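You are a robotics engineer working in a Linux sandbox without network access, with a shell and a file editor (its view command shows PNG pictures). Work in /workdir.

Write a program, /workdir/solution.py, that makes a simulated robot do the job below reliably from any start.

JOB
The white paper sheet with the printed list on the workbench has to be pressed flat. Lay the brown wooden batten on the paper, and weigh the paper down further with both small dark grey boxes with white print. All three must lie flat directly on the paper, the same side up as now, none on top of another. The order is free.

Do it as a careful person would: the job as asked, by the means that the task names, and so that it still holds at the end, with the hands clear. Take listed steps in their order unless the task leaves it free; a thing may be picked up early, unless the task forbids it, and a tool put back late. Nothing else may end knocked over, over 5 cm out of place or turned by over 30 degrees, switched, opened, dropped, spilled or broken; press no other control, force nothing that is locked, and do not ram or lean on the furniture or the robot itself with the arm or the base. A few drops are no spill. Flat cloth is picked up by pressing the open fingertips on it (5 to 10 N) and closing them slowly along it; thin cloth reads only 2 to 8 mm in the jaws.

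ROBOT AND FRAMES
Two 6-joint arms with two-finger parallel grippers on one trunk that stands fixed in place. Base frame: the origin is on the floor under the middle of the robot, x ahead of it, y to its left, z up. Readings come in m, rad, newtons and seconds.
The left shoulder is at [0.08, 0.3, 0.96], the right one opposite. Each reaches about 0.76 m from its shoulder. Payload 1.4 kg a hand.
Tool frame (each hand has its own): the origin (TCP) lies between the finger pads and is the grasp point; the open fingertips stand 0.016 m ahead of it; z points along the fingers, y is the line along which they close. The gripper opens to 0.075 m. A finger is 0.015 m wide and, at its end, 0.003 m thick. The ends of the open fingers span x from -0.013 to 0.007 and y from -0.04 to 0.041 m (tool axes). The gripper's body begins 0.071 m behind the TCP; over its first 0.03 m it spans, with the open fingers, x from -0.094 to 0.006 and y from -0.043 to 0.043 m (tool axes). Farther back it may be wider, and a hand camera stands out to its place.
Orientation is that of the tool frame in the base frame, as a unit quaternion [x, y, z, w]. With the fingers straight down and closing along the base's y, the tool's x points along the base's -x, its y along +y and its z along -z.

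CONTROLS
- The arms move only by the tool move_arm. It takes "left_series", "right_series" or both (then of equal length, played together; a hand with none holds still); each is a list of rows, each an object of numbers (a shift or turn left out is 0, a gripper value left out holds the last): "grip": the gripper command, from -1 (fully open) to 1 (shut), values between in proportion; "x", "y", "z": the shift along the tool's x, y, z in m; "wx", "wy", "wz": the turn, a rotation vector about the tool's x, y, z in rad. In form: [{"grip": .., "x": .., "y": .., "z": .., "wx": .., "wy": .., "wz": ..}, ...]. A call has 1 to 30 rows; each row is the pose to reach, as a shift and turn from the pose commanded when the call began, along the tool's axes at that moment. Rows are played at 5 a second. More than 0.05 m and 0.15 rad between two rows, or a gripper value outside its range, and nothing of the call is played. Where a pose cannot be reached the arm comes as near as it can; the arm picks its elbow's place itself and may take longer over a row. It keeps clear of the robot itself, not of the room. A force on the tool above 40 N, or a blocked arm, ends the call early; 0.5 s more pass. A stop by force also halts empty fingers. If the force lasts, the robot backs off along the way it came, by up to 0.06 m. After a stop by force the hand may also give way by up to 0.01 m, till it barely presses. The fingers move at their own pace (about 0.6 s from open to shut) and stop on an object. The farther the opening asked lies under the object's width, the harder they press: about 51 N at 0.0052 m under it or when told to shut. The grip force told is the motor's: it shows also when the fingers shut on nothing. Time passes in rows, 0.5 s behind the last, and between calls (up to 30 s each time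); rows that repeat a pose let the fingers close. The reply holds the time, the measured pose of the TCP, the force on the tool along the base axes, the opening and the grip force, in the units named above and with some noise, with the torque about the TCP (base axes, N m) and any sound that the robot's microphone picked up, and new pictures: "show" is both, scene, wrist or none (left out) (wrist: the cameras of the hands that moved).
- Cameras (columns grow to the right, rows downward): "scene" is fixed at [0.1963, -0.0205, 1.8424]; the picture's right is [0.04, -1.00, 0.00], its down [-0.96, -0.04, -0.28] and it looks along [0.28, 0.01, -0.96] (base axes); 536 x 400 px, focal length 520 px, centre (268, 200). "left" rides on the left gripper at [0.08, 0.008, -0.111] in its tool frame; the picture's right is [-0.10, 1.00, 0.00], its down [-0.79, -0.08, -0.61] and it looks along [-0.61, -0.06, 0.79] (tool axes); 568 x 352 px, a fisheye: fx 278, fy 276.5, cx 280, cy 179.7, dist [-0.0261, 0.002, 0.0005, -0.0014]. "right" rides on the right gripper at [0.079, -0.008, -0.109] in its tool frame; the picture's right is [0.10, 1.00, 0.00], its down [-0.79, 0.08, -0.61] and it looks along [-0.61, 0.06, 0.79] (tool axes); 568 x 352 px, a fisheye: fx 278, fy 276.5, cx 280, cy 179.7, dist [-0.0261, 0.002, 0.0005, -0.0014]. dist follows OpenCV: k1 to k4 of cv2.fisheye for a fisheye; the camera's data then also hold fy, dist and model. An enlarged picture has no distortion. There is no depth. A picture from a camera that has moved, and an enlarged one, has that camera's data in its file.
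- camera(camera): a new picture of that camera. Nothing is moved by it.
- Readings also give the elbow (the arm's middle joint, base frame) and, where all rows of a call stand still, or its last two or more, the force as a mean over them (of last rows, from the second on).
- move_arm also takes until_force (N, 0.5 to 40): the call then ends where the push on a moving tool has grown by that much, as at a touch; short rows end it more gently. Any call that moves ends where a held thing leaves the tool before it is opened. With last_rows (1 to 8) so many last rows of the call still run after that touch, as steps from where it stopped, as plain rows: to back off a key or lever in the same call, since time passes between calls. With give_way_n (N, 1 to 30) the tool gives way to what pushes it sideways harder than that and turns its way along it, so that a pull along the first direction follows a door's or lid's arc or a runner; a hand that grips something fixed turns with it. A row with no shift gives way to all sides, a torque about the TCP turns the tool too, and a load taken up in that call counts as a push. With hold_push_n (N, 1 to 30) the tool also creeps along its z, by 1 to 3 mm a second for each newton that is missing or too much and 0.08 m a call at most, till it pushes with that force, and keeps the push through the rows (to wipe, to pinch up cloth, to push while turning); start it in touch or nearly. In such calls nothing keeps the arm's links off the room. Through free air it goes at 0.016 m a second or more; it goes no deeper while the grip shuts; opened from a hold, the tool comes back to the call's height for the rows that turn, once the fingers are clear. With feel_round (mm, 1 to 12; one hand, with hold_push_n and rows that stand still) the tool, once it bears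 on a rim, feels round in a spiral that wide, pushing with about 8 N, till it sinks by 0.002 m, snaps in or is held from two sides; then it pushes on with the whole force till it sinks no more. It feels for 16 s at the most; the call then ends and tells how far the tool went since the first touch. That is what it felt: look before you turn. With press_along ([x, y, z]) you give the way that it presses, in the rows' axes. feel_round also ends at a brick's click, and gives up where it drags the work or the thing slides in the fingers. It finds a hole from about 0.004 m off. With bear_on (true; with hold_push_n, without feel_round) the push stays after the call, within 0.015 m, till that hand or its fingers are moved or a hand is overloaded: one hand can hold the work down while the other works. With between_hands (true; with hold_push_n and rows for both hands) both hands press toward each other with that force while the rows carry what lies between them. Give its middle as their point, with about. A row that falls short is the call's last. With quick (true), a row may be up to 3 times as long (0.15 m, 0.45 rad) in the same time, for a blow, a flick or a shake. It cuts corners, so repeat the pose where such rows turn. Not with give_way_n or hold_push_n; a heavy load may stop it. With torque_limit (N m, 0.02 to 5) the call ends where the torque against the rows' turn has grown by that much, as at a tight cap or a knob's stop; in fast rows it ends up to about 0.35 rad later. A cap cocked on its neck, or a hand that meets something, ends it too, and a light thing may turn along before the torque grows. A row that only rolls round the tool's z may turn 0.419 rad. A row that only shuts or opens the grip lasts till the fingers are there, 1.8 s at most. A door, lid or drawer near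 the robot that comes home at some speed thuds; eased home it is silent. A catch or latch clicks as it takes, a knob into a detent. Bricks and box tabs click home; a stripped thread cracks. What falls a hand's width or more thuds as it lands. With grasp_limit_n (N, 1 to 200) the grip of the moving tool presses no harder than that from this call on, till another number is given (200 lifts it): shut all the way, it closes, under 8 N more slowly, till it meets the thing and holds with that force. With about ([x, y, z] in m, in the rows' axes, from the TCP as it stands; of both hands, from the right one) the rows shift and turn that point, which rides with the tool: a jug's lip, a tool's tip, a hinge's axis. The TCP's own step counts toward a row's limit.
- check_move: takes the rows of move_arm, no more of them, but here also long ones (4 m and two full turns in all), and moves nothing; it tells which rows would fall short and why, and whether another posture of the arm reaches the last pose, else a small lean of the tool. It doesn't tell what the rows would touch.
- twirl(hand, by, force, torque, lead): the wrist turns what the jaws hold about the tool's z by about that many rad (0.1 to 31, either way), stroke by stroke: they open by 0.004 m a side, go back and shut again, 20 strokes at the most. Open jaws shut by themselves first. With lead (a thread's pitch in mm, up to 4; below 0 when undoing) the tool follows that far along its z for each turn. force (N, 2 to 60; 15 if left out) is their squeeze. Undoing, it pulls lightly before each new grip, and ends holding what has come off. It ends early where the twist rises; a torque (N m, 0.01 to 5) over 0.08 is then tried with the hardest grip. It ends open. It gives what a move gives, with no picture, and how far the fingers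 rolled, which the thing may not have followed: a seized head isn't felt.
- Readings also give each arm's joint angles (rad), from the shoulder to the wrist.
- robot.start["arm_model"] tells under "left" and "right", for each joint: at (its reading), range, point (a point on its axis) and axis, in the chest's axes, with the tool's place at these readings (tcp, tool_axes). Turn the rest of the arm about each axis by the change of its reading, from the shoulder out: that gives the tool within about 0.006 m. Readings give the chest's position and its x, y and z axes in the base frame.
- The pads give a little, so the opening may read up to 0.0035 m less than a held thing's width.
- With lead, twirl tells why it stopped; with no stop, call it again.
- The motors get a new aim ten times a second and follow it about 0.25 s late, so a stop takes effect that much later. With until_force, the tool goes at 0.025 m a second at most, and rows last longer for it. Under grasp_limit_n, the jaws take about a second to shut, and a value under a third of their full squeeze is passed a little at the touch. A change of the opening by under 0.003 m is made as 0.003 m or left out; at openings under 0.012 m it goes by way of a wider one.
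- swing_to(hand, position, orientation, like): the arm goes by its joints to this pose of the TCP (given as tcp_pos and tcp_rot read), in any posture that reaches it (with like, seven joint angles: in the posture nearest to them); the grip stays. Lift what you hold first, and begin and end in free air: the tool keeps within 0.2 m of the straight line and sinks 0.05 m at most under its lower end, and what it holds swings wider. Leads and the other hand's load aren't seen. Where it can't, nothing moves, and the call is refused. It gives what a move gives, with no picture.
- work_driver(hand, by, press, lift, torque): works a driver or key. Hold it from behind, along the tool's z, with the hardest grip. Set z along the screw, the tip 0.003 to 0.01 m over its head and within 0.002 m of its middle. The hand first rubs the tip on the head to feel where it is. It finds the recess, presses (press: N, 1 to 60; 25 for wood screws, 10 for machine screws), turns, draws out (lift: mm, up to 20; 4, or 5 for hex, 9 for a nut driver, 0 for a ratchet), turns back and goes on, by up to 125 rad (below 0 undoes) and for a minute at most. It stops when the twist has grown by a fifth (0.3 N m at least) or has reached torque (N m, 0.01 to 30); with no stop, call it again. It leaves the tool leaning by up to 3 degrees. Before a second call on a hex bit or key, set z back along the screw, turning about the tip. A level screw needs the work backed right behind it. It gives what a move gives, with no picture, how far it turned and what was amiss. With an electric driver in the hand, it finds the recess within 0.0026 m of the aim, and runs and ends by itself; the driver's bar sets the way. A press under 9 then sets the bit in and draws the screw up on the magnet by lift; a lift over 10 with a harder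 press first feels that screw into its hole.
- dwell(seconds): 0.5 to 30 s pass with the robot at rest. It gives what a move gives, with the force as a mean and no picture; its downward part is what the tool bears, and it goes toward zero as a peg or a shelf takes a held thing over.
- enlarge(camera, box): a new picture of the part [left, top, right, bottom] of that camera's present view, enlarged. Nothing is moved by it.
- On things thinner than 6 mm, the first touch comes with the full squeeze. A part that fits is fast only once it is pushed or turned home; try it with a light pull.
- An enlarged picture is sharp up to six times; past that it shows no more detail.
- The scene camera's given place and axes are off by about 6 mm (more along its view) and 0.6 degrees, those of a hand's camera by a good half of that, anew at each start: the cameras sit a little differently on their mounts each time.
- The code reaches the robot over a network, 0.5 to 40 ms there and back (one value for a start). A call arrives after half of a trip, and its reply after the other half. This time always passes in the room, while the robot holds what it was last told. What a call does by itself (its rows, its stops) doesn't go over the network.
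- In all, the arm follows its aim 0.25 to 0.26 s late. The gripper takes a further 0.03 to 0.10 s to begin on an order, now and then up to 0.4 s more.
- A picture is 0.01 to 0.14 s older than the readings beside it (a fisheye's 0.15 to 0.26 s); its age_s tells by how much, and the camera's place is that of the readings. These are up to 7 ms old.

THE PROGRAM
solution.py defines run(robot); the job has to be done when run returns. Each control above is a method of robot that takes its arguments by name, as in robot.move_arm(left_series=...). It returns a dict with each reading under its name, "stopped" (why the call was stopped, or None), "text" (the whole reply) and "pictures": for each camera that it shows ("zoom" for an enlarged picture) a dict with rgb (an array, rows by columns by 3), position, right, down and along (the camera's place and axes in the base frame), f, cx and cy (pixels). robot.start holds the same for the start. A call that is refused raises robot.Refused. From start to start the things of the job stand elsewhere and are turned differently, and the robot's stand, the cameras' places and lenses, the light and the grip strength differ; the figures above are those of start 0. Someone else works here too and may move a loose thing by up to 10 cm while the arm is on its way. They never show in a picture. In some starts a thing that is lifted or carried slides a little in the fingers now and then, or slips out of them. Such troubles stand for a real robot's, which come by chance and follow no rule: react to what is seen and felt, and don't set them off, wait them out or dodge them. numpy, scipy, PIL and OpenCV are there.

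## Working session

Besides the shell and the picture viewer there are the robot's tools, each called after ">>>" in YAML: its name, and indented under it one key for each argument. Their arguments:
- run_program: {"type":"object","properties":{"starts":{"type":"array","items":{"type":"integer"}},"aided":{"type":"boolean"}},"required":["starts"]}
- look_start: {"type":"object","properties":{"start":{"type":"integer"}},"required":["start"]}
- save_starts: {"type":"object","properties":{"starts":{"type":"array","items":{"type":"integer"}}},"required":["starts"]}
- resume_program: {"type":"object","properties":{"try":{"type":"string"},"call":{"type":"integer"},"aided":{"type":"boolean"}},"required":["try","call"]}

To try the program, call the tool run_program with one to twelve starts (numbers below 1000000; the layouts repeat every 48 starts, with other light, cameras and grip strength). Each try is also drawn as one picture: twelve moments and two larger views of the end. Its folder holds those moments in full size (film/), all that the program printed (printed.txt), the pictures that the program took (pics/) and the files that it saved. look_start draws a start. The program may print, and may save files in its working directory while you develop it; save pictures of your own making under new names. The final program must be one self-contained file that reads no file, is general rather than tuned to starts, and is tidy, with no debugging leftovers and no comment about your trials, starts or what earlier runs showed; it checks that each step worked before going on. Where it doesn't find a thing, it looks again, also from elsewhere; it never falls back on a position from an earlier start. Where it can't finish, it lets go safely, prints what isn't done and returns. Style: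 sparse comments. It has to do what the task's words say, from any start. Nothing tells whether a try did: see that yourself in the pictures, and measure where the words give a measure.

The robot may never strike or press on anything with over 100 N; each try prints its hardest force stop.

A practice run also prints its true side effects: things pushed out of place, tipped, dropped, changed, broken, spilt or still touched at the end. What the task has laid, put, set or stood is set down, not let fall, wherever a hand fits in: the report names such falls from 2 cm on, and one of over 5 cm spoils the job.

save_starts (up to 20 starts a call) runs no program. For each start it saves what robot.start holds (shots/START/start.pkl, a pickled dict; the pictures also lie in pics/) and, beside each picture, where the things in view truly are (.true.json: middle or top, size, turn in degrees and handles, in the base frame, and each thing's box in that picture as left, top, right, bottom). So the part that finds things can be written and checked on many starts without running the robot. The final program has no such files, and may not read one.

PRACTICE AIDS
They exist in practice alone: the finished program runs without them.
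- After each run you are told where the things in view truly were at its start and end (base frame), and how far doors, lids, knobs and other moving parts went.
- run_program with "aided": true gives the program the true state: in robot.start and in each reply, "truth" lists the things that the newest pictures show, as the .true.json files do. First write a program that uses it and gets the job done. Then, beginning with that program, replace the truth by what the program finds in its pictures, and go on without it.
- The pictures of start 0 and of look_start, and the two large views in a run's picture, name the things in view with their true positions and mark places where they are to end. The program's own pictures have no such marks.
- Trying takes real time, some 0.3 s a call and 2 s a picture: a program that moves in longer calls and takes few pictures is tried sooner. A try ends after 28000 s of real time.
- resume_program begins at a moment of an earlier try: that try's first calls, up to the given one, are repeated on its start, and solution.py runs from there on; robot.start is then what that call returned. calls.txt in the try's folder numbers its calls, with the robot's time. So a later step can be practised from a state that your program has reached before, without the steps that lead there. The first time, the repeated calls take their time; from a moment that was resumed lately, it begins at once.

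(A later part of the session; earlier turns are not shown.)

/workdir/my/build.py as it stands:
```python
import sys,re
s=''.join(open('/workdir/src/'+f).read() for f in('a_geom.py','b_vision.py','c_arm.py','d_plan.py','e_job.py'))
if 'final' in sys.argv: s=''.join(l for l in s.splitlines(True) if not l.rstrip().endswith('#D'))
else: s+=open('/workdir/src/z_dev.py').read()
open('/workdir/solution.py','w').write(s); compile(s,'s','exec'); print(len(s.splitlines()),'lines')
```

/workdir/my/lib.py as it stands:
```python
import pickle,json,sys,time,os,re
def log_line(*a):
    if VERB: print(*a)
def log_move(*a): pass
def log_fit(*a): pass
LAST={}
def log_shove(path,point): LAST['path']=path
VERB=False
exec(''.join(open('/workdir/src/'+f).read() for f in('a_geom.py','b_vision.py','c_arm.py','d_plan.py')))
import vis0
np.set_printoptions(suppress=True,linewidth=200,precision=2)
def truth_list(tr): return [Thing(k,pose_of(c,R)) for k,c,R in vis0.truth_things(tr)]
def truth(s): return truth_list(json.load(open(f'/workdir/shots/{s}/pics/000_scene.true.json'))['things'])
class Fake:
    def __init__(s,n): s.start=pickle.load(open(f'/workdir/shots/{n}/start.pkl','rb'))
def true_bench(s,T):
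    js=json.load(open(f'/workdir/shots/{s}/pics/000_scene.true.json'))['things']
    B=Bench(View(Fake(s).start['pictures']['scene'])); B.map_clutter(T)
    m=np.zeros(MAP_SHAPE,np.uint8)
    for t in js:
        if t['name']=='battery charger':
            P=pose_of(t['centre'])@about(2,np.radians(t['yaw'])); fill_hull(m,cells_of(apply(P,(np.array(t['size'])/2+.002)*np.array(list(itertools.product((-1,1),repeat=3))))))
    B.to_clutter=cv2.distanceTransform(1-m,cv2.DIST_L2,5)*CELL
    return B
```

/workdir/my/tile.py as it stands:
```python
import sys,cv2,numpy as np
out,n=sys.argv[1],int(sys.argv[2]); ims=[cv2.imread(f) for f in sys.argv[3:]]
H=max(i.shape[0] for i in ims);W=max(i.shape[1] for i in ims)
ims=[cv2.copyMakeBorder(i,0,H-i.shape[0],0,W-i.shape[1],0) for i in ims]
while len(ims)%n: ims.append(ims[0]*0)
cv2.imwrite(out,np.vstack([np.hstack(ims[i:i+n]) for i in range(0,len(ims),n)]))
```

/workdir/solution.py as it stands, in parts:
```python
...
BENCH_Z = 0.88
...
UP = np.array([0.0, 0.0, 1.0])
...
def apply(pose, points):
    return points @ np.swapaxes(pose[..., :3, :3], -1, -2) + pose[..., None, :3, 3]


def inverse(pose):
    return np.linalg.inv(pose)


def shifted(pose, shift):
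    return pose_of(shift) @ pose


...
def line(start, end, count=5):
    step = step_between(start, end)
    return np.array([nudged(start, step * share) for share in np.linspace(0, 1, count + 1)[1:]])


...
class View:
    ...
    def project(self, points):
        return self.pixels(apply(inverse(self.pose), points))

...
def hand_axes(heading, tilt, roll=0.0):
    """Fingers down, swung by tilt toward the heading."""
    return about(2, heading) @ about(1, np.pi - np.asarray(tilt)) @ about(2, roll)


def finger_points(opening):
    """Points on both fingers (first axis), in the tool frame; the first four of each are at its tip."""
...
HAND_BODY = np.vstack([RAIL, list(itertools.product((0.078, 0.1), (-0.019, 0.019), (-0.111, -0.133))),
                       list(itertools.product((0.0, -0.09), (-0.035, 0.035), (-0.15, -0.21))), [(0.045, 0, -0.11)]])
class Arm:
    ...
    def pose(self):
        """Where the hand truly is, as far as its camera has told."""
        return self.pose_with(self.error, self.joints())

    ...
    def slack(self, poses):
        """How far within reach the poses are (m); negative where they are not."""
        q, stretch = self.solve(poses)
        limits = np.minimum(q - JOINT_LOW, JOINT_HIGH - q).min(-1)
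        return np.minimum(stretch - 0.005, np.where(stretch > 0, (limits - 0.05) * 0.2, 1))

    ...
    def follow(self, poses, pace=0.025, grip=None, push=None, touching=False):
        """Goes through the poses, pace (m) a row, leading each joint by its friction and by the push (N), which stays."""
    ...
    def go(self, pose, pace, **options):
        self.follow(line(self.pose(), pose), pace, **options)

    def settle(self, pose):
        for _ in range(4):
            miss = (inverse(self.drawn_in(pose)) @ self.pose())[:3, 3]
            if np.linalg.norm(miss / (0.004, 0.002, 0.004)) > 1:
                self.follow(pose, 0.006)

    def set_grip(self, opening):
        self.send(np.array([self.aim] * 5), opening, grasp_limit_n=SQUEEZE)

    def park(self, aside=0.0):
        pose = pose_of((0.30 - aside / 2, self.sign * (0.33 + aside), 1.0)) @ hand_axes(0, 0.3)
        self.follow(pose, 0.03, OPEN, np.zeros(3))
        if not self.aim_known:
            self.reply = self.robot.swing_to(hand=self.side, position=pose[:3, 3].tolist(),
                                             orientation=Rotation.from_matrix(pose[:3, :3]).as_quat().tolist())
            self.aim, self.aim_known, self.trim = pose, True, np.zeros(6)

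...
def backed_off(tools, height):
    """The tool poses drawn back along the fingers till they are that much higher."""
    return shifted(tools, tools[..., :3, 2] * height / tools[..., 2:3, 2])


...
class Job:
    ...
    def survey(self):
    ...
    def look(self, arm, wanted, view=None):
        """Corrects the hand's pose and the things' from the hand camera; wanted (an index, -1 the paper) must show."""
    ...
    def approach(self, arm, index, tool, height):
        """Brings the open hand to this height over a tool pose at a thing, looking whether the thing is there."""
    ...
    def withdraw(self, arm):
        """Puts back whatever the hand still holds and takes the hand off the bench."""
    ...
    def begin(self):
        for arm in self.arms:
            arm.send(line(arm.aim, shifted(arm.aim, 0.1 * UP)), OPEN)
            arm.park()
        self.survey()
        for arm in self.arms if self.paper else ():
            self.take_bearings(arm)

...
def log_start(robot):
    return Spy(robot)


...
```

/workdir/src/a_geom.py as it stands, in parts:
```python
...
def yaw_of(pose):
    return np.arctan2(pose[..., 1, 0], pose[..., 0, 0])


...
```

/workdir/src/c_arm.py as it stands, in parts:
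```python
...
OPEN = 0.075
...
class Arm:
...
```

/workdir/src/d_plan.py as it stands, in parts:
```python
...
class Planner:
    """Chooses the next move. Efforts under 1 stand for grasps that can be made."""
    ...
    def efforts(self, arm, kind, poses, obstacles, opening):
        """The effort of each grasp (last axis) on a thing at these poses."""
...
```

```bash
cd /workdir && for s in 10 8 4 9; do echo == $s; awk '/PLAN DRAG/{n++} n==1' runs/012_start$s/dbg.txt | grep -v truth | sed -n '1p;4,16p' | cut -c1-210 | sed 's/  */ /g'; done
```

```text
== 10
PLAN DRAG at [-18. 0.] box 0 right tilt 54 from [ 696.91 -152.69] 96 to [ 599.1 -163.25] 91 call 55
 mv 58 131.4 [-3.4 0.68 -4.95] dq [-0.01 -0.09 0.78 0.08 -0.48 0.15] trim [ 0.07 0.05 -0.66 -0.04 0.13 -0.04] F [-6.4, -1.3, -0.6] 0.0747
 look v18 True err [ 9.19 -7.24 0.36] [-2.74 -0.51 0.7 ] change [ 0.35 -1.05 -0.25] [-0.02 0.1 0.03] [72. 0. 0. 0.] [96. 0. 0. 0.]
 mv 60 133.9 [ 1.32 -0.7 1.34] dq [-0.09 0.17 -0.53 0.25 -0.01 -0.07] trim [ 0.12 -0.04 -0.4 -0.16 0.13 -0. ] F [-6.8, -2.2, -1.2] 0.0747
 mv 62 139.8 [ 1.21 -0.38 1.8 ] dq [-0.02 -0.03 -0.1 -0.23 0.17 0.15] trim [ 0.12 -0.04 -0.4 -0.16 0.13 -0. ] F [-7.3, -1.3, -1.1] 0.0
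 mv 63 142.1 [ 1.52 -0.38 -0.7 ] dq [-0.05 0.16 0.11 -0.63 -0.01 -0.17] trim [ 0.12 -0.04 -0.4 -0.16 0.13 -0. ] F [-2.2, 0.1, 7.0] 0.0
 pressed [ 1.52 -0.38 -0.7 ]
 mv 64 148.1 [-18.68 -3.99 -31.47] dq [0.1 1.37 1.59 3.07 0.11 0.08] trim [ 0.12 -0.04 -0.4 -0.16 0.13 -0. ] F [6.1, 0.4, 2.6] 0.0
 dragged [-18.68 -3.99 -31.47]
 mv 65 150.6 [ 0.68 0.71 -0.37] dq [ 0.14 0.27 -0.39 0.28 0.33 0.38] trim [ 0.12 -0.04 -0.4 -0.16 0.13 -0. ] F [2.3, -0.4, -1.6] 0.0
 mv 66 152.9 [4.45 0.28 6.06] dq [-0.2 -0.05 -0.65 -0.46 -0.31 -0.36] trim [ 0.21 -0.01 -0.07 0.07 0.29 0.18] F [4.2, 0.0, 1.0] 0.0
 mv 67 156.9 [-0.5 -0.16 2.38] dq [ 0.19 -0.6 -0.04 0.04 0.37 0.13] trim [ 0.12 0.29 -0.05 0.04 0.1 0.12] F [2.3, 1.1, 2.0] 0.0747
 fit box 0.73 0.54
 fit box 0.73 0.88
== 8
PLAN DRAG at [-18. 0.] box 0 right tilt 45 from [ 637.57 -236.99] 81 to [ 548.12 -195.86] 75 call 57
 mv 60 140.2 [-0.75 0.22 0.78] dq [-0.07 -0.22 0.21 -0.01 -0.31 0.01] trim [ 0.08 -0.13 -0.32 -0.24 0.19 -0.15] F [-5.6, -0.5, -0.7] 0.0747
 look v18 True err [-6.39 -7.35 13.7 ] [-2.31 -4.94 0.88] change [ 0.59 0.26 -1.13] [0.09 0.28 0.01] [100. 0. 0. 0.] [107. 0. 0. 0.]
 mv 62 142.8 [0.37 0.03 1.32] dq [ 0.06 -0.3 0.43 -0.56 0.23 0.1 ] trim [ 0.05 0.02 -0.53 0.03 0.08 -0.2 ] F [-5.1, -1.1, -0.6] 0.0747
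 mv 64 148.7 [-0.95 -0.24 2.19] dq [-0.01 -0.28 -0.04 0.36 0.06 0.09] trim [ 0.05 0.02 -0.53 0.03 0.08 -0.2 ] F [-7.1, -0.9, 0.7] 0.0
 mv 65 151.0 [-1.77 -1.13 2.88] dq [-0.04 -0.08 -0.8 1.42 0.11 -0.34] trim [ 0.05 0.02 -0.53 0.03 0.08 -0.2 ] F [-1.2, 0.2, 10.9] 0.0
 pressed [-1.77 -1.13 2.88]
 mv 66 156.9 [-21.91 2.92 -30.28] dq [ 0.5 1.64 1.37 3.56 -0.95 -0.13] trim [ 0.05 0.02 -0.53 0.03 0.08 -0.2 ] F [5.1, -0.8, 2.1] 0.0
 dragged [-21.91 2.92 -30.28]
 mv 67 159.5 [ 0.28 1.32 -0.57] dq [ 0.16 0.22 -0.22 0.12 0.1 0.25] trim [ 0.05 0.02 -0.53 0.03 0.08 -0.2 ] F [1.5, -0.3, -2.2] 0.0
 mv 68 161.6 [4.45 0.72 3.82] dq [-0.03 0.04 -0.42 -0.72 -0.1 -0.38] trim [ 0.06 -0. -0.32 0.4 0.13 -0.02] F [2.1, -1.3, 0.4] 0.0
 mv 69 164.9 [0.34 1.65 3.51] dq [ 0.47 -0.33 -0.47 0.32 0.31 0.51] trim [-0.17 0.16 -0.08 0.24 -0.02 -0.27] F [2.6, 0.3, 1.4] 0.075
 fit box 0.72 0.94
 fit batten 0.92 0.86
== 4
PLAN DRAG at [18. 0.] box 0 right tilt 45 from [ 656.87 -315.08] 126 to [ 587.99 -321.42] 129 call 57
 mv 60 135.5 [-1.09 1.45 -1.5 ] dq [ 0.11 -0.01 0.22 0.07 -0.18 -0.14] trim [-0.01 0.28 -0.88 0.31 0.03 0.15] F [-5.6, -0.4, -1.1] 0.0747
 look v18 True err [-14.89 -11.77 -7.51] [-0.48 2.22 0.89] change [ 1.02 -0.78 -0.87] [0.17 0.17 0.06] [108. 0. 0. 0.] [108. 0. 0. 0.]
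 mv 62 138.0 [ 1. 0.19 -0.68] dq [ 0.07 0.44 -0.69 0.44 0.2 0.07] trim [-0.04 0.05 -0.54 0.09 -0.07 0.11] F [-6.9, 0.1, -0.6] 0.0747
 mv 64 144.1 [-1.09 -0.52 2.86] dq [-0.07 -0.64 0.61 -0.28 0. 0.26] trim [-0.04 0.05 -0.54 0.09 -0.07 0.11] F [-6.6, -0.5, -0.8] 0.0
 mv 65 146.4 [-1.04 1.26 1.1 ] dq [ 0.09 0.3 -1.16 1.55 -0.15 -0.13] trim [-0.04 0.05 -0.54 0.09 -0.07 0.11] F [-4.2, -0.1, 8.1] 0.0
 pressed [-1.04 1.26 1.1 ]
 mv 66 150.7 [1.42 0.26 0.64] dq [-0.02 0.22 -0.44 0.15 -0.17 -0.1 ] trim [-0.04 0.05 -0.54 0.09 -0.07 0.11] F [6.2, 0.5, 5.8] 0.0
 dragged [1.42 0.26 0.64]
 mv 67 153.3 [1.91 0.04 0.67] dq [-0.05 0.43 -0.83 0.5 -0.14 0.02] trim [-0.04 0.05 -0.54 0.09 -0.07 0.11] F [4.4, -0.4, -1.0] 0.0
 mv 68 154.8 [2.34 0.28 6.45] dq [ 0. -0.38 -0.45 -0.16 -0.07 0.02] trim [-0.05 0.24 -0.31 0.16 -0.03 0.1 ] F [5.1, -0.1, 0.5] 0.0
 mv 69 158.5 [-1.52 1.14 3.51] dq [ 0.13 -0.66 -0.24 0.48 -0.05 0.39] trim [-0.11 0.57 -0.2 -0.07 -0.01 -0.09] F [0.9, 0.5, 1.9] 0.0747
 fit box 0.74 0.77
 fit box 0.69 0.68
== 9
PLAN DRAG at [-18. 0.] box 0 left tilt 45 from [636.73 70.4 ] 23 to [544.55 107.17] 19 call 66
 mv 69 168.7 [-3.63 -0.95 -2.87] dq [ 0.1 0.27 -0.41 1.26 -0.47 -0.04] trim [-0.01 -0.47 0.6 -0.43 0.09 0.09] F [-5.6, 2.9, -1.1] 0.075
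 look v21 True err [2.62 5.58 3.9 ] [-0.67 -0.56 0.74] change [-0.09 -0.4 -1.29] [ 0.04 0.22 -0.09] [78. 0. 43. 5.] [105. 0. 57. 5.]
 mv 71 171.3 [-0.52 0.01 2.97] dq [ 0.07 -0.64 0.69 -0.55 0.24 0.19] trim [-0.04 -0.19 0.29 -0.19 -0.02 0.01] F [-3.2, 1.5, 0.6] 0.075
 mv 73 177.8 [-1.04 1.67 2.71] dq [-0.11 -0.65 0.6 -0.08 -0.03 -0.1 ] trim [-0.04 -0.19 0.29 -0.19 -0.02 0.01] F [-7.4, 2.3, 0.1] 0.0
 mv 74 180.1 [-2.81 0.25 2.38] dq [ 0.04 -0.36 -0.16 0.99 -0.17 0.04] trim [-0.04 -0.19 0.29 -0.19 -0.02 0.01] F [-0.8, 0.0, 11.0] 0.0
 pressed [-2.81 0.25 2.38]
 mv 75 186.0 [-20.61 9.84 -30.39] dq [-0.08 1.25 2. 3.24 0.01 0.1 ] trim [-0.04 -0.19 0.29 -0.19 -0.02 0.01] F [5.2, -2.5, 1.8] 0.0
 dragged [-20.61 9.84 -30.39]
 mv 76 188.6 [-2.65 1.5 -1.06] dq [ 0.04 -0.37 0.64 0.01 0.27 0.21] trim [-0.04 -0.19 0.29 -0.19 -0.02 0.01] F [1.8, -0.6, -1.1] 0.0
 mv 77 190.7 [1.43 1.32 3.25] dq [-0.23 -0.26 -0.24 0.05 0.06 0.1 ] trim [ 0.08 -0.06 0.41 -0.22 -0.04 -0.04] F [2.7, -2.0, 0.6] 0.0
 mv 78 194.4 [-0.56 0.59 -0.5 ] dq [-0.29 -0.42 0.47 -0.36 -0.32 -0.46] trim [ 0.22 0.15 0.18 -0.04 0.12 0.19] F [1.2, -0.5, 0.6] 0.0745
 fit box 0.83 0.64
 fit box 0.81 0.95
```

```bash
cd /workdir && python3 my/build.py && cat >> solution.py <<'E'


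def _run(robot):
    robot = log_start(robot)
    job = Job(robot); job.begin()
    def tr(xy):
        t = [x for x in robot.camera(camera="scene")["truth"] if x["name"].endswith("box")]
        t = min(t, key=lambda x: np.linalg.norm(np.array(x["centre"][:2]) - xy))
        return np.array([*np.array(t["centre"]) * 1000, t["yaw"], t.get("tilt") or 0])
    for P, mu, rolled in ((7, .8, 0), (14, .8, 0), (22, .8, 0), (8, .8, 1), (15, .8, 1), (22, .8, 1)):
        index = int(np.argmax([t.pose[0, 3] for t in job.things[:2]])); thing = job.things[index]
        arm = min(job.arms, key=lambda a: np.linalg.norm(a.base - thing.pose[:3, 3]))
        d = (thing.pose[:3, 3] - arm.base) * (1, 1, 0); d /= np.linalg.norm(d)
        axes = hand_axes(np.arctan2(d[1], d[0]), np.radians(66 if rolled else 52), np.radians(100 * rolled * arm.sign))
        tips = apply(axes, np.vstack(finger_points(0)[:, :4])); tip = tips[tips[:, 2].argmin()]
        tool = shifted(axes, thing.pose[:3, 3] + 0.017 * UP - tip)
        if arm.slack(tool) < 0: print("unreachable", P, rolled); continue
        try:
            job.approach(arm, index, inverse(thing.pose) @ tool, 0.023)
            tool = job.things[index].pose @ inverse(thing.pose) @ tool
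            arm.follow(backed_off(tool, .015), .008); arm.set_grip(0); arm.go(tool, .006, touching=True)
            F0 = np.array(arm.reply[arm.side + "_contact_force"]); t0 = tr(thing.pose[:2, 3])
            arm.follow(shifted(tool, -.002 * UP), push=-P * UP, touching=True)
            F1 = np.array(arm.reply[arm.side + "_contact_force"]); p1 = arm.pose()
            arm.follow(line(shifted(tool, -.002 * UP), shifted(tool, -.002 * UP - .012 * d)), .001, push=P * (-mu * d - UP), touching=True)
            F2 = np.array(arm.reply[arm.side + "_contact_force"]); p2 = arm.pose(); t1 = tr(thing.pose[:2, 3])
            print(f"P {P} rolled {rolled} F1", F1 - F0, "F2", F2, "z", round((p1 - tool)[2, 3] * 1000, 1), "hand", (p2 - p1)[:3, 3] * 1000, "box", t1 - t0)
            arm.follow(arm.pose(), push=np.zeros(3), touching=True)
        except Retry as e:
            print("retry", e)
        job.withdraw(arm); job.survey()
E
```

```text
1290 lines
```

>>> run_program:
  starts: [7,45]
  aided: true

```text
start 7: the program ran to its end; ended at 260 s after 107 calls; force stops 0; side effects: none; picture: runs/013_start7/film.png
truly, at the start (base frame, m): rough batten middle [0.542, 0.023, 0.895], turned -133.0 degrees; punch list middle [0.402, 0.091, 0.881], its own corners [[0.276, 0.067, 0.88], [0.396, -0.037, 0.88], [0.528, 0.114, 0.88], [0.407, 0.218, 0.88]], 100% lying open; one-inch brad box middle [0.679, -0.17, 0.897], turned 104.0 degrees; one-inch brad box middle [0.626, 0.211, 0.897], turned -91.0 degrees; battery charger middle [0.7, 0.332, 0.904], turned -45.0 degrees
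truly, at the end (base frame, m): rough batten middle [0.542, 0.023, 0.895], turned -133.0 degrees; punch list middle [0.402, 0.091, 0.881], its own corners [[0.276, 0.067, 0.88], [0.396, -0.037, 0.88], [0.528, 0.114, 0.88], [0.407, 0.218, 0.88]], 100% lying open; one-inch brad box middle [0.676, -0.17, 0.897], turned 103.0 degrees; one-inch brad box middle [0.626, 0.211, 0.897], turned -91.0 degrees; battery charger middle [0.7, 0.332, 0.904], turned -45.0 degrees
truly, parts that move: radio volume knob turns from 0 (shut) to 240 (open) degrees: 0 at the start, 0 to 0 on the way, 0 at the end; radio tuning knob turns from 0 (shut) to 240 (open) degrees: 60 at the start, 60 to 60 on the way, 60 at the end; radio aerial turns from 0 (shut) to 90 (open) degrees: -0 at the start, -0 to -0 on the way, -0 at the end; moisture meter button slides from 0 (shut) to 3 (open) mm: -0 at the start, -0 to -0 on the way, -0 at the end; laser measure button slides from 0 (shut) to 3 (open) mm: -0 at the start, -0 to -0 on the way, -0 at the end
P 7 rolled 0 F1 [1.5 0.6 7.2] F2 [3.3 0.4 9.5] z -1.5 hand [-23.27  -5.62  -0.09] box [0. 0. 0. 0. 0.]
retry stopped in row 16 (right hand): the arm was blocked (hand on something outside); the commanded pose is now the measured one
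retry stopped in row 24 (right hand): the arm was blocked (hand on something outside); the commanded pose is now the measured one
retry stopped in row 10 (right hand): the arm was blocked (hand on something outside); the commanded pose is now the measured one
retry stopped in row 17 (right hand): the arm was blocked (hand on something outside); the commanded pose is now the measured one
retry stopped in row 24 (right hand): the arm was blocked (hand on something outside); the commanded pose is now the measured one

start 45: the program ran to its end; ended at 162 s after 63 calls; force stops 0; side effects: none; picture: runs/013_start45/film.png
truly, at the start (base frame, m): rough batten middle [0.719, 0.045, 0.895], turned -179.0 degrees; punch list middle [0.598, 0.23, 0.881], its own corners [[0.493, 0.303, 0.88], [0.504, 0.143, 0.88], [0.703, 0.157, 0.88], [0.692, 0.317, 0.88]], 100% lying open; one-inch brad box middle [0.613, -0.129, 0.897], turned 133.0 degrees; one-inch brad box middle [0.774, 0.247, 0.897], turned -83.0 degrees; screwdriver middle [0.56, -0.68, 0.892], turned -90.0 degrees; laser measure button middle [0.706, -0.52, 0.911], slid to -0.0 (shut 0.0, open 0.003); moisture meter button middle [0.767, -0.39, 0.909], slid to -0.0 (shut 0.0, open 0.003); laser measure middle [0.72, -0.52, 0.894], turned -90.0 degrees; moisture meter middle [0.787, -0.39, 0.893], turned -90.0 degrees
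truly, at the end (base frame, m): rough batten middle [0.719, 0.045, 0.895], turned -179.0 degrees; punch list middle [0.598, 0.23, 0.881], its own corners [[0.493, 0.303, 0.88], [0.504, 0.143, 0.88], [0.703, 0.157, 0.88], [0.692, 0.317, 0.88]], 100% lying open; one-inch brad box middle [0.613, -0.129, 0.897], turned 133.0 degrees; one-inch brad box middle [0.766, 0.248, 0.897], turned -82.0 degrees; screwdriver middle [0.56, -0.68, 0.892], turned -90.0 degrees
truly, parts that move: laser measure button slides from 0 (shut) to 3 (open) mm: -0 at the start, -0 to -0 on the way, -0 at the end; moisture meter button slides from 0 (shut) to 3 (open) mm: -0 at the start, -0 to -0 on the way, -0 at the end; radio volume knob turns from 0 (shut) to 240 (open) degrees: 0 at the start, 0 to 0 on the way, 0 at the end
unreachable 7 0
unreachable 14 0
unreachable 22 0
retry stopped in row 10 (left hand): the arm was blocked (hand on something outside); the commanded pose is now the measured one
retry stopped in row 17 (left hand): the arm was blocked (hand on something outside); the commanded pose is now the measured one
retry stopped in row 24 (left hand): the arm was blocked (hand on something outside); the commanded pose is now the measured one
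```

```bash
cd /workdir/my && export OMP_NUM_THREADS=1 && cat > t_st.py <<'E'
from lib import *
for s in range(48):
    r=Fake(s); T=truth(s); B=true_bench(s,T); arms=[Arm(r,'left'),Arm(r,'right')]
    paper=[t for t in T if t.kind=='paper'][0]; things=[t for t in T if t.kind!='paper']
    P=Planner(arms,B,paper,things,0); out=[]
    for t in things:
        e=[P.efforts(a,t.kind,t.pose[None],[],OPEN).min() for a in arms]
        if min(e)<1: continue
        o=[]
        for a in arms:
            d=t.pose[:2,3]-a.base[:2]-(0.02,0); dl=(np.degrees(yaw_of(t.pose)-np.arctan2(d[1],d[0]))+90)%180-90
            if np.hypot(*d)<.78:o.append(f"{a.side[0]} {np.hypot(*d):.3f} {dl:+.0f}")
        out.append(f"{t.kind[:3]}[{', '.join(o)}]")
    if out: print(s,*out)
E
python3 t_st.py; python3 t_plan.py p0.png 3 5 7 8 10 12 36 39 45 9 > /dev/null
```

```text
0 box[l 0.760 -38, r 0.551 -90]
3 box[l 0.764 -8, r 0.648 -58]
4 box[r 0.588 -54]
5 bat[l 0.665 -32, r 0.608 -88] box[l 0.470 -77, r 0.685 +44]
7 box[l 0.761 -38, r 0.613 -88] box[l 0.553 -82, r 0.748 +46]
8 box[l 0.769 -56, r 0.560 +73]
10 box[l 0.753 -47, r 0.624 +82]
11 box[r 0.646 -24]
12 box[l 0.748 -48]
13 box[r 0.562 -79]
16 box[l 0.761 +23, r 0.660 -26] box[l 0.662 +41, r 0.769 -8]
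19 box[l 0.606 +74, r 0.675 +18]
21 box[r 0.551 +83]
22 bat[l 0.747 -49, r 0.595 +79]
24 bat[l 0.680 -35, r 0.678 -87]
25 bat[l 0.734 -4, r 0.603 -56] box[l 0.559 -67, r 0.625 +52]
26 box[r 0.628 -69] box[l 0.543 +86, r 0.644 +26]
28 box[l 0.749 -16, r 0.526 -69]
30 box[r 0.645 -27]
33 box[r 0.662 +70]
35 box[l 0.678 -56, r 0.548 +66]
36 bat[r 0.651 +38] box[l 0.731 +69]
37 bat[l 0.680 -23, r 0.626 -78] box[r 0.621 -62] box[l 0.470 -83, r 0.725 +41]
38 bat[l 0.774 -43, r 0.615 +87]
39 box[l 0.763 +3, r 0.762 -43]
42 box[l 0.729 -23, r 0.631 -74]
44 bat[l 0.683 -68, r 0.588 +56] box[l 0.539 -53, r 0.665 +68]
45 bat[l 0.688 +23, r 0.726 -27] box[l 0.684 -8, r 0.560 -65] box[l 0.696 -79]
46 box[l 0.759 +72, r 0.649 +23]
```

View /workdir/my/p0.png

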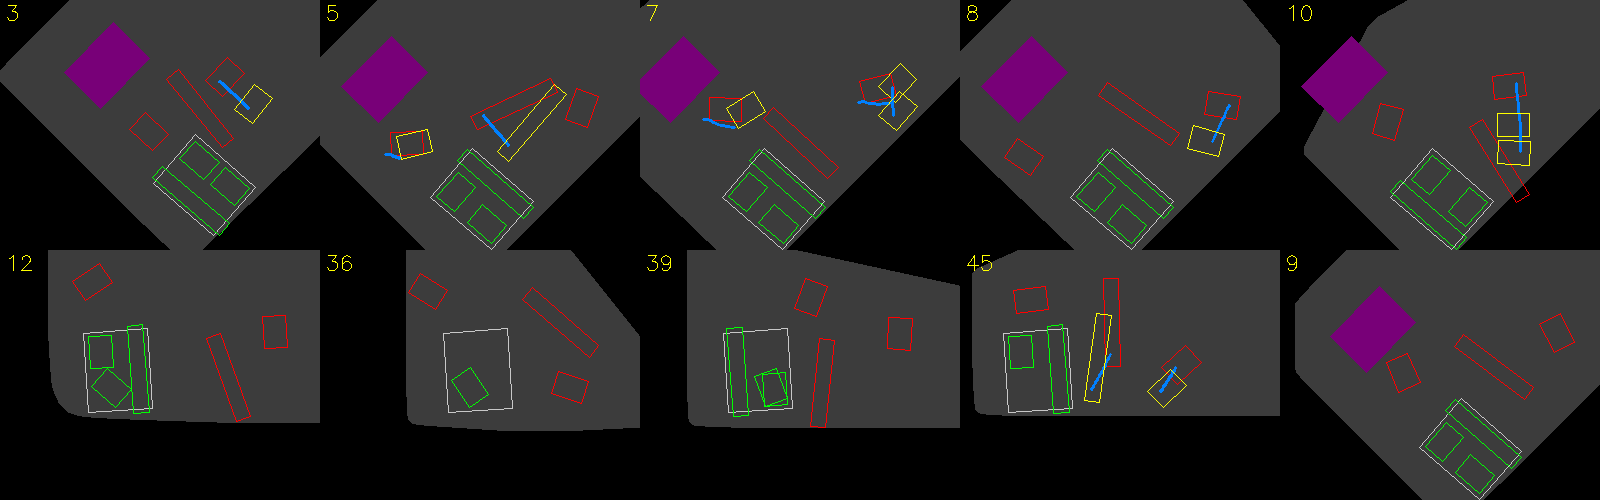

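```bash
cd /workdir && python3 my/build.py && cat >> solution.py <<'E'


def _run(robot):
    robot = log_start(robot)
    job = Job(robot); job.begin()
    arm = job.arms[1]
    index = int(np.argmin([t.pose[1, 3] for t in job.things[:2]]))
    for tilt, roll, r, z0, z1 in ((80, 90, .72, .06, .005), (80, -90, .72, .06, .005), (62, 0, .66, .06, .005), (45, 0, .62, .03, -.015)):
        axes = hand_axes(-.03, np.radians(tilt), np.radians(roll))
        tip = apply(axes, np.array([[0, 0, .016]]))[0]
        def at(z): return shifted(axes, np.array([.08 + r, -.32, BENCH_Z + z]) - tip)
        try:
            arm.follow(at(.1), .03); arm.follow(at(z0), .01); job.look(arm, None); arm.set_grip(0); arm.settle(at(z0))
            out = []
            for z in np.arange(z0 - .005, z1 - .001, -.005):
                arm.follow(at(z), .003, touching=True)
                p = arm.pose(); t = apply(p, np.array([[0, 0, .016]]))[0]
                out.append(f"{z*1000:.0f}:{(t[2]-BENCH_Z)*1000:.0f}/{np.degrees(np.arccos(-p[2,2])):.0f}/{arm.reply['right_contact_force'][2]:.0f}")
            print(tilt, roll, *out, "body", (apply(p, HAND_BODY)[:, 2].min() - BENCH_Z).round(3))
            v = View(robot.camera(camera="scene")["pictures"]["scene"])
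            c = v.project(apply(p, np.array([[0, 0, -.08]])))[0]
            robot.enlarge(camera="scene", box=[int(max(c[0] - 90, 0)), int(max(c[1] - 70, 0)), int(min(c[0] + 90, 536)), int(min(c[1] + 70, 400))])
        except Retry as e:
            print("retry", e, *out)
        arm.follow(at(.1), .01)
        arm.park()
E
```

```text
1290 lines
```

>>> run_program:
  starts: [45]
  aided: true

```text
start 45: the program ran to its end; ended at 213 s after 96 calls; force stops 0; side effects: none; picture: runs/014_start45/film.png
truly, at the start (base frame, m): rough batten middle [0.719, 0.045, 0.895], turned -179.0 degrees; punch list middle [0.598, 0.23, 0.881], its own corners [[0.493, 0.303, 0.88], [0.504, 0.143, 0.88], [0.703, 0.157, 0.88], [0.692, 0.317, 0.88]], 100% lying open; one-inch brad box middle [0.613, -0.129, 0.897], turned 133.0 degrees; one-inch brad box middle [0.774, 0.247, 0.897], turned -83.0 degrees; screwdriver middle [0.56, -0.68, 0.892], turned -90.0 degrees; laser measure button middle [0.706, -0.52, 0.911], slid to -0.0 (shut 0.0, open 0.003); moisture meter button middle [0.767, -0.39, 0.909], slid to -0.0 (shut 0.0, open 0.003); laser measure middle [0.72, -0.52, 0.894], turned -90.0 degrees; moisture meter middle [0.787, -0.39, 0.893], turned -90.0 degrees
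truly, at the end (base frame, m): rough batten middle [0.719, 0.045, 0.895], turned -179.0 degrees; punch list middle [0.598, 0.23, 0.881], its own corners [[0.493, 0.303, 0.88], [0.504, 0.143, 0.88], [0.703, 0.157, 0.88], [0.692, 0.317, 0.88]], 100% lying open; one-inch brad box middle [0.613, -0.129, 0.897], turned 133.0 degrees; one-inch brad box middle [0.774, 0.247, 0.897], turned -83.0 degrees; screwdriver middle [0.56, -0.68, 0.892], turned -90.0 degrees
truly, parts that move: laser measure button slides from 0 (shut) to 3 (open) mm: -0 at the start, -0 to -0 on the way, -0 at the end; moisture meter button slides from 0 (shut) to 3 (open) mm: -0 at the start, -0 to -0 on the way, -0 at the end; radio tuning knob turns from 0 (shut) to 240 (open) degrees: 60 at the start, 60 to 60 on the way, 60 at the end; line laser switch turns from 0 (shut) to 50 (open) degrees: -0 at the start, -0 to -0 on the way, -0 at the end; radio volume knob turns from 0 (shut) to 240 (open) degrees: 0 at the start, 0 to 0 on the way, 0 at the end; radio aerial turns from 0 (shut) to 90 (open) degrees: -0 at the start, -0 to -0 on the way, -0 at the end; work light switch turns from 0 (shut) to 50 (open) degrees: -0 at the start, -0 to -0 on the way, -0 at the end
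80 90 55:47/79/2 50:42/79/2 45:42/79/2 40:43/80/3 35:43/81/3 30:43/82/3 25:44/83/5 20:44/84/5 15:45/85/5 10:45/85/6 5:46/86/6 body -0.008
80 -90 55:61/81/1 50:50/80/1 45:42/80/2 40:39/80/2 35:36/80/2 30:28/80/2 25:28/81/2 20:29/81/2 15:31/82/4 10:31/83/4 5:32/84/4 body -0.018
62 0 55:56/62/0 50:55/62/-0 45:48/62/2 40:41/62/2 35:36/62/2 30:30/62/0 25:27/62/2 20:28/62/5 15:27/62/6 10:28/62/7 5:27/63/11 body -0.003
45 0 25:25/45/1 20:22/45/-0 15:15/45/-2 10:10/45/0 5:7/45/2 -0:7/46/5 -5:6/46/7 -10:6/46/3 -15:6/47/4 body 0.02
```

```bash
cd /workdir && grep look runs/014_start45/dbg.txt | cut -c1-200; python3 my/tile.py my/t.png 2 $(ls runs/014_start45/pics/*zoom.png | tail -4)
```

```text
   look v3 True err [ 5.62 -8.79  1.68] [-1.72 -0.71 -0.47] change [ 5.62 -8.79  1.68] [-1.72 -0.71 -0.47] [ 34.  38.  37. 167.] [ 36.  46.  38. 168.]
   look v4 True err [ 10.25 -11.47   1.33] [-5.77 -2.74  0.65] change [ 10.25 -11.47   1.33] [-5.77 -2.74  0.65] [10. 68. 15. 84.] [12. 68. 15. 84.]
   look v5 False err [ 6.85 -9.21 -6.3 ] [-2.76  2.46 -3.72] change [0. 0. 0.] [ 0. -0. -0.] [0. 0. 0. 0.] [0. 0. 0. 0.]
   look v6 False err [ 0.22 -8.91 -1.79] [-3.49  0.41 -4.28] change [0. 0. 0.] [-0. -0. -0.] [0. 0. 0. 0.] [0. 0. 0. 0.]
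   look v7 True err [  1.06 -12.7   -4.29] [-4.11  1.43 -3.41] change [-0.11 -2.01 -0.96] [ 0.6  -0.49  0.23] [ 0.  0. 21.  0.] [ 0.  0. 21.  0.]
   look v8 True err [  5.07 -11.08  -2.66] [-5.03  2.14 -1.7 ] change [5.48 1.6  0.47] [-0.07  0.68  0.26] [ 0. 17. 31.  0.] [ 0. 27. 31.  0.]
```

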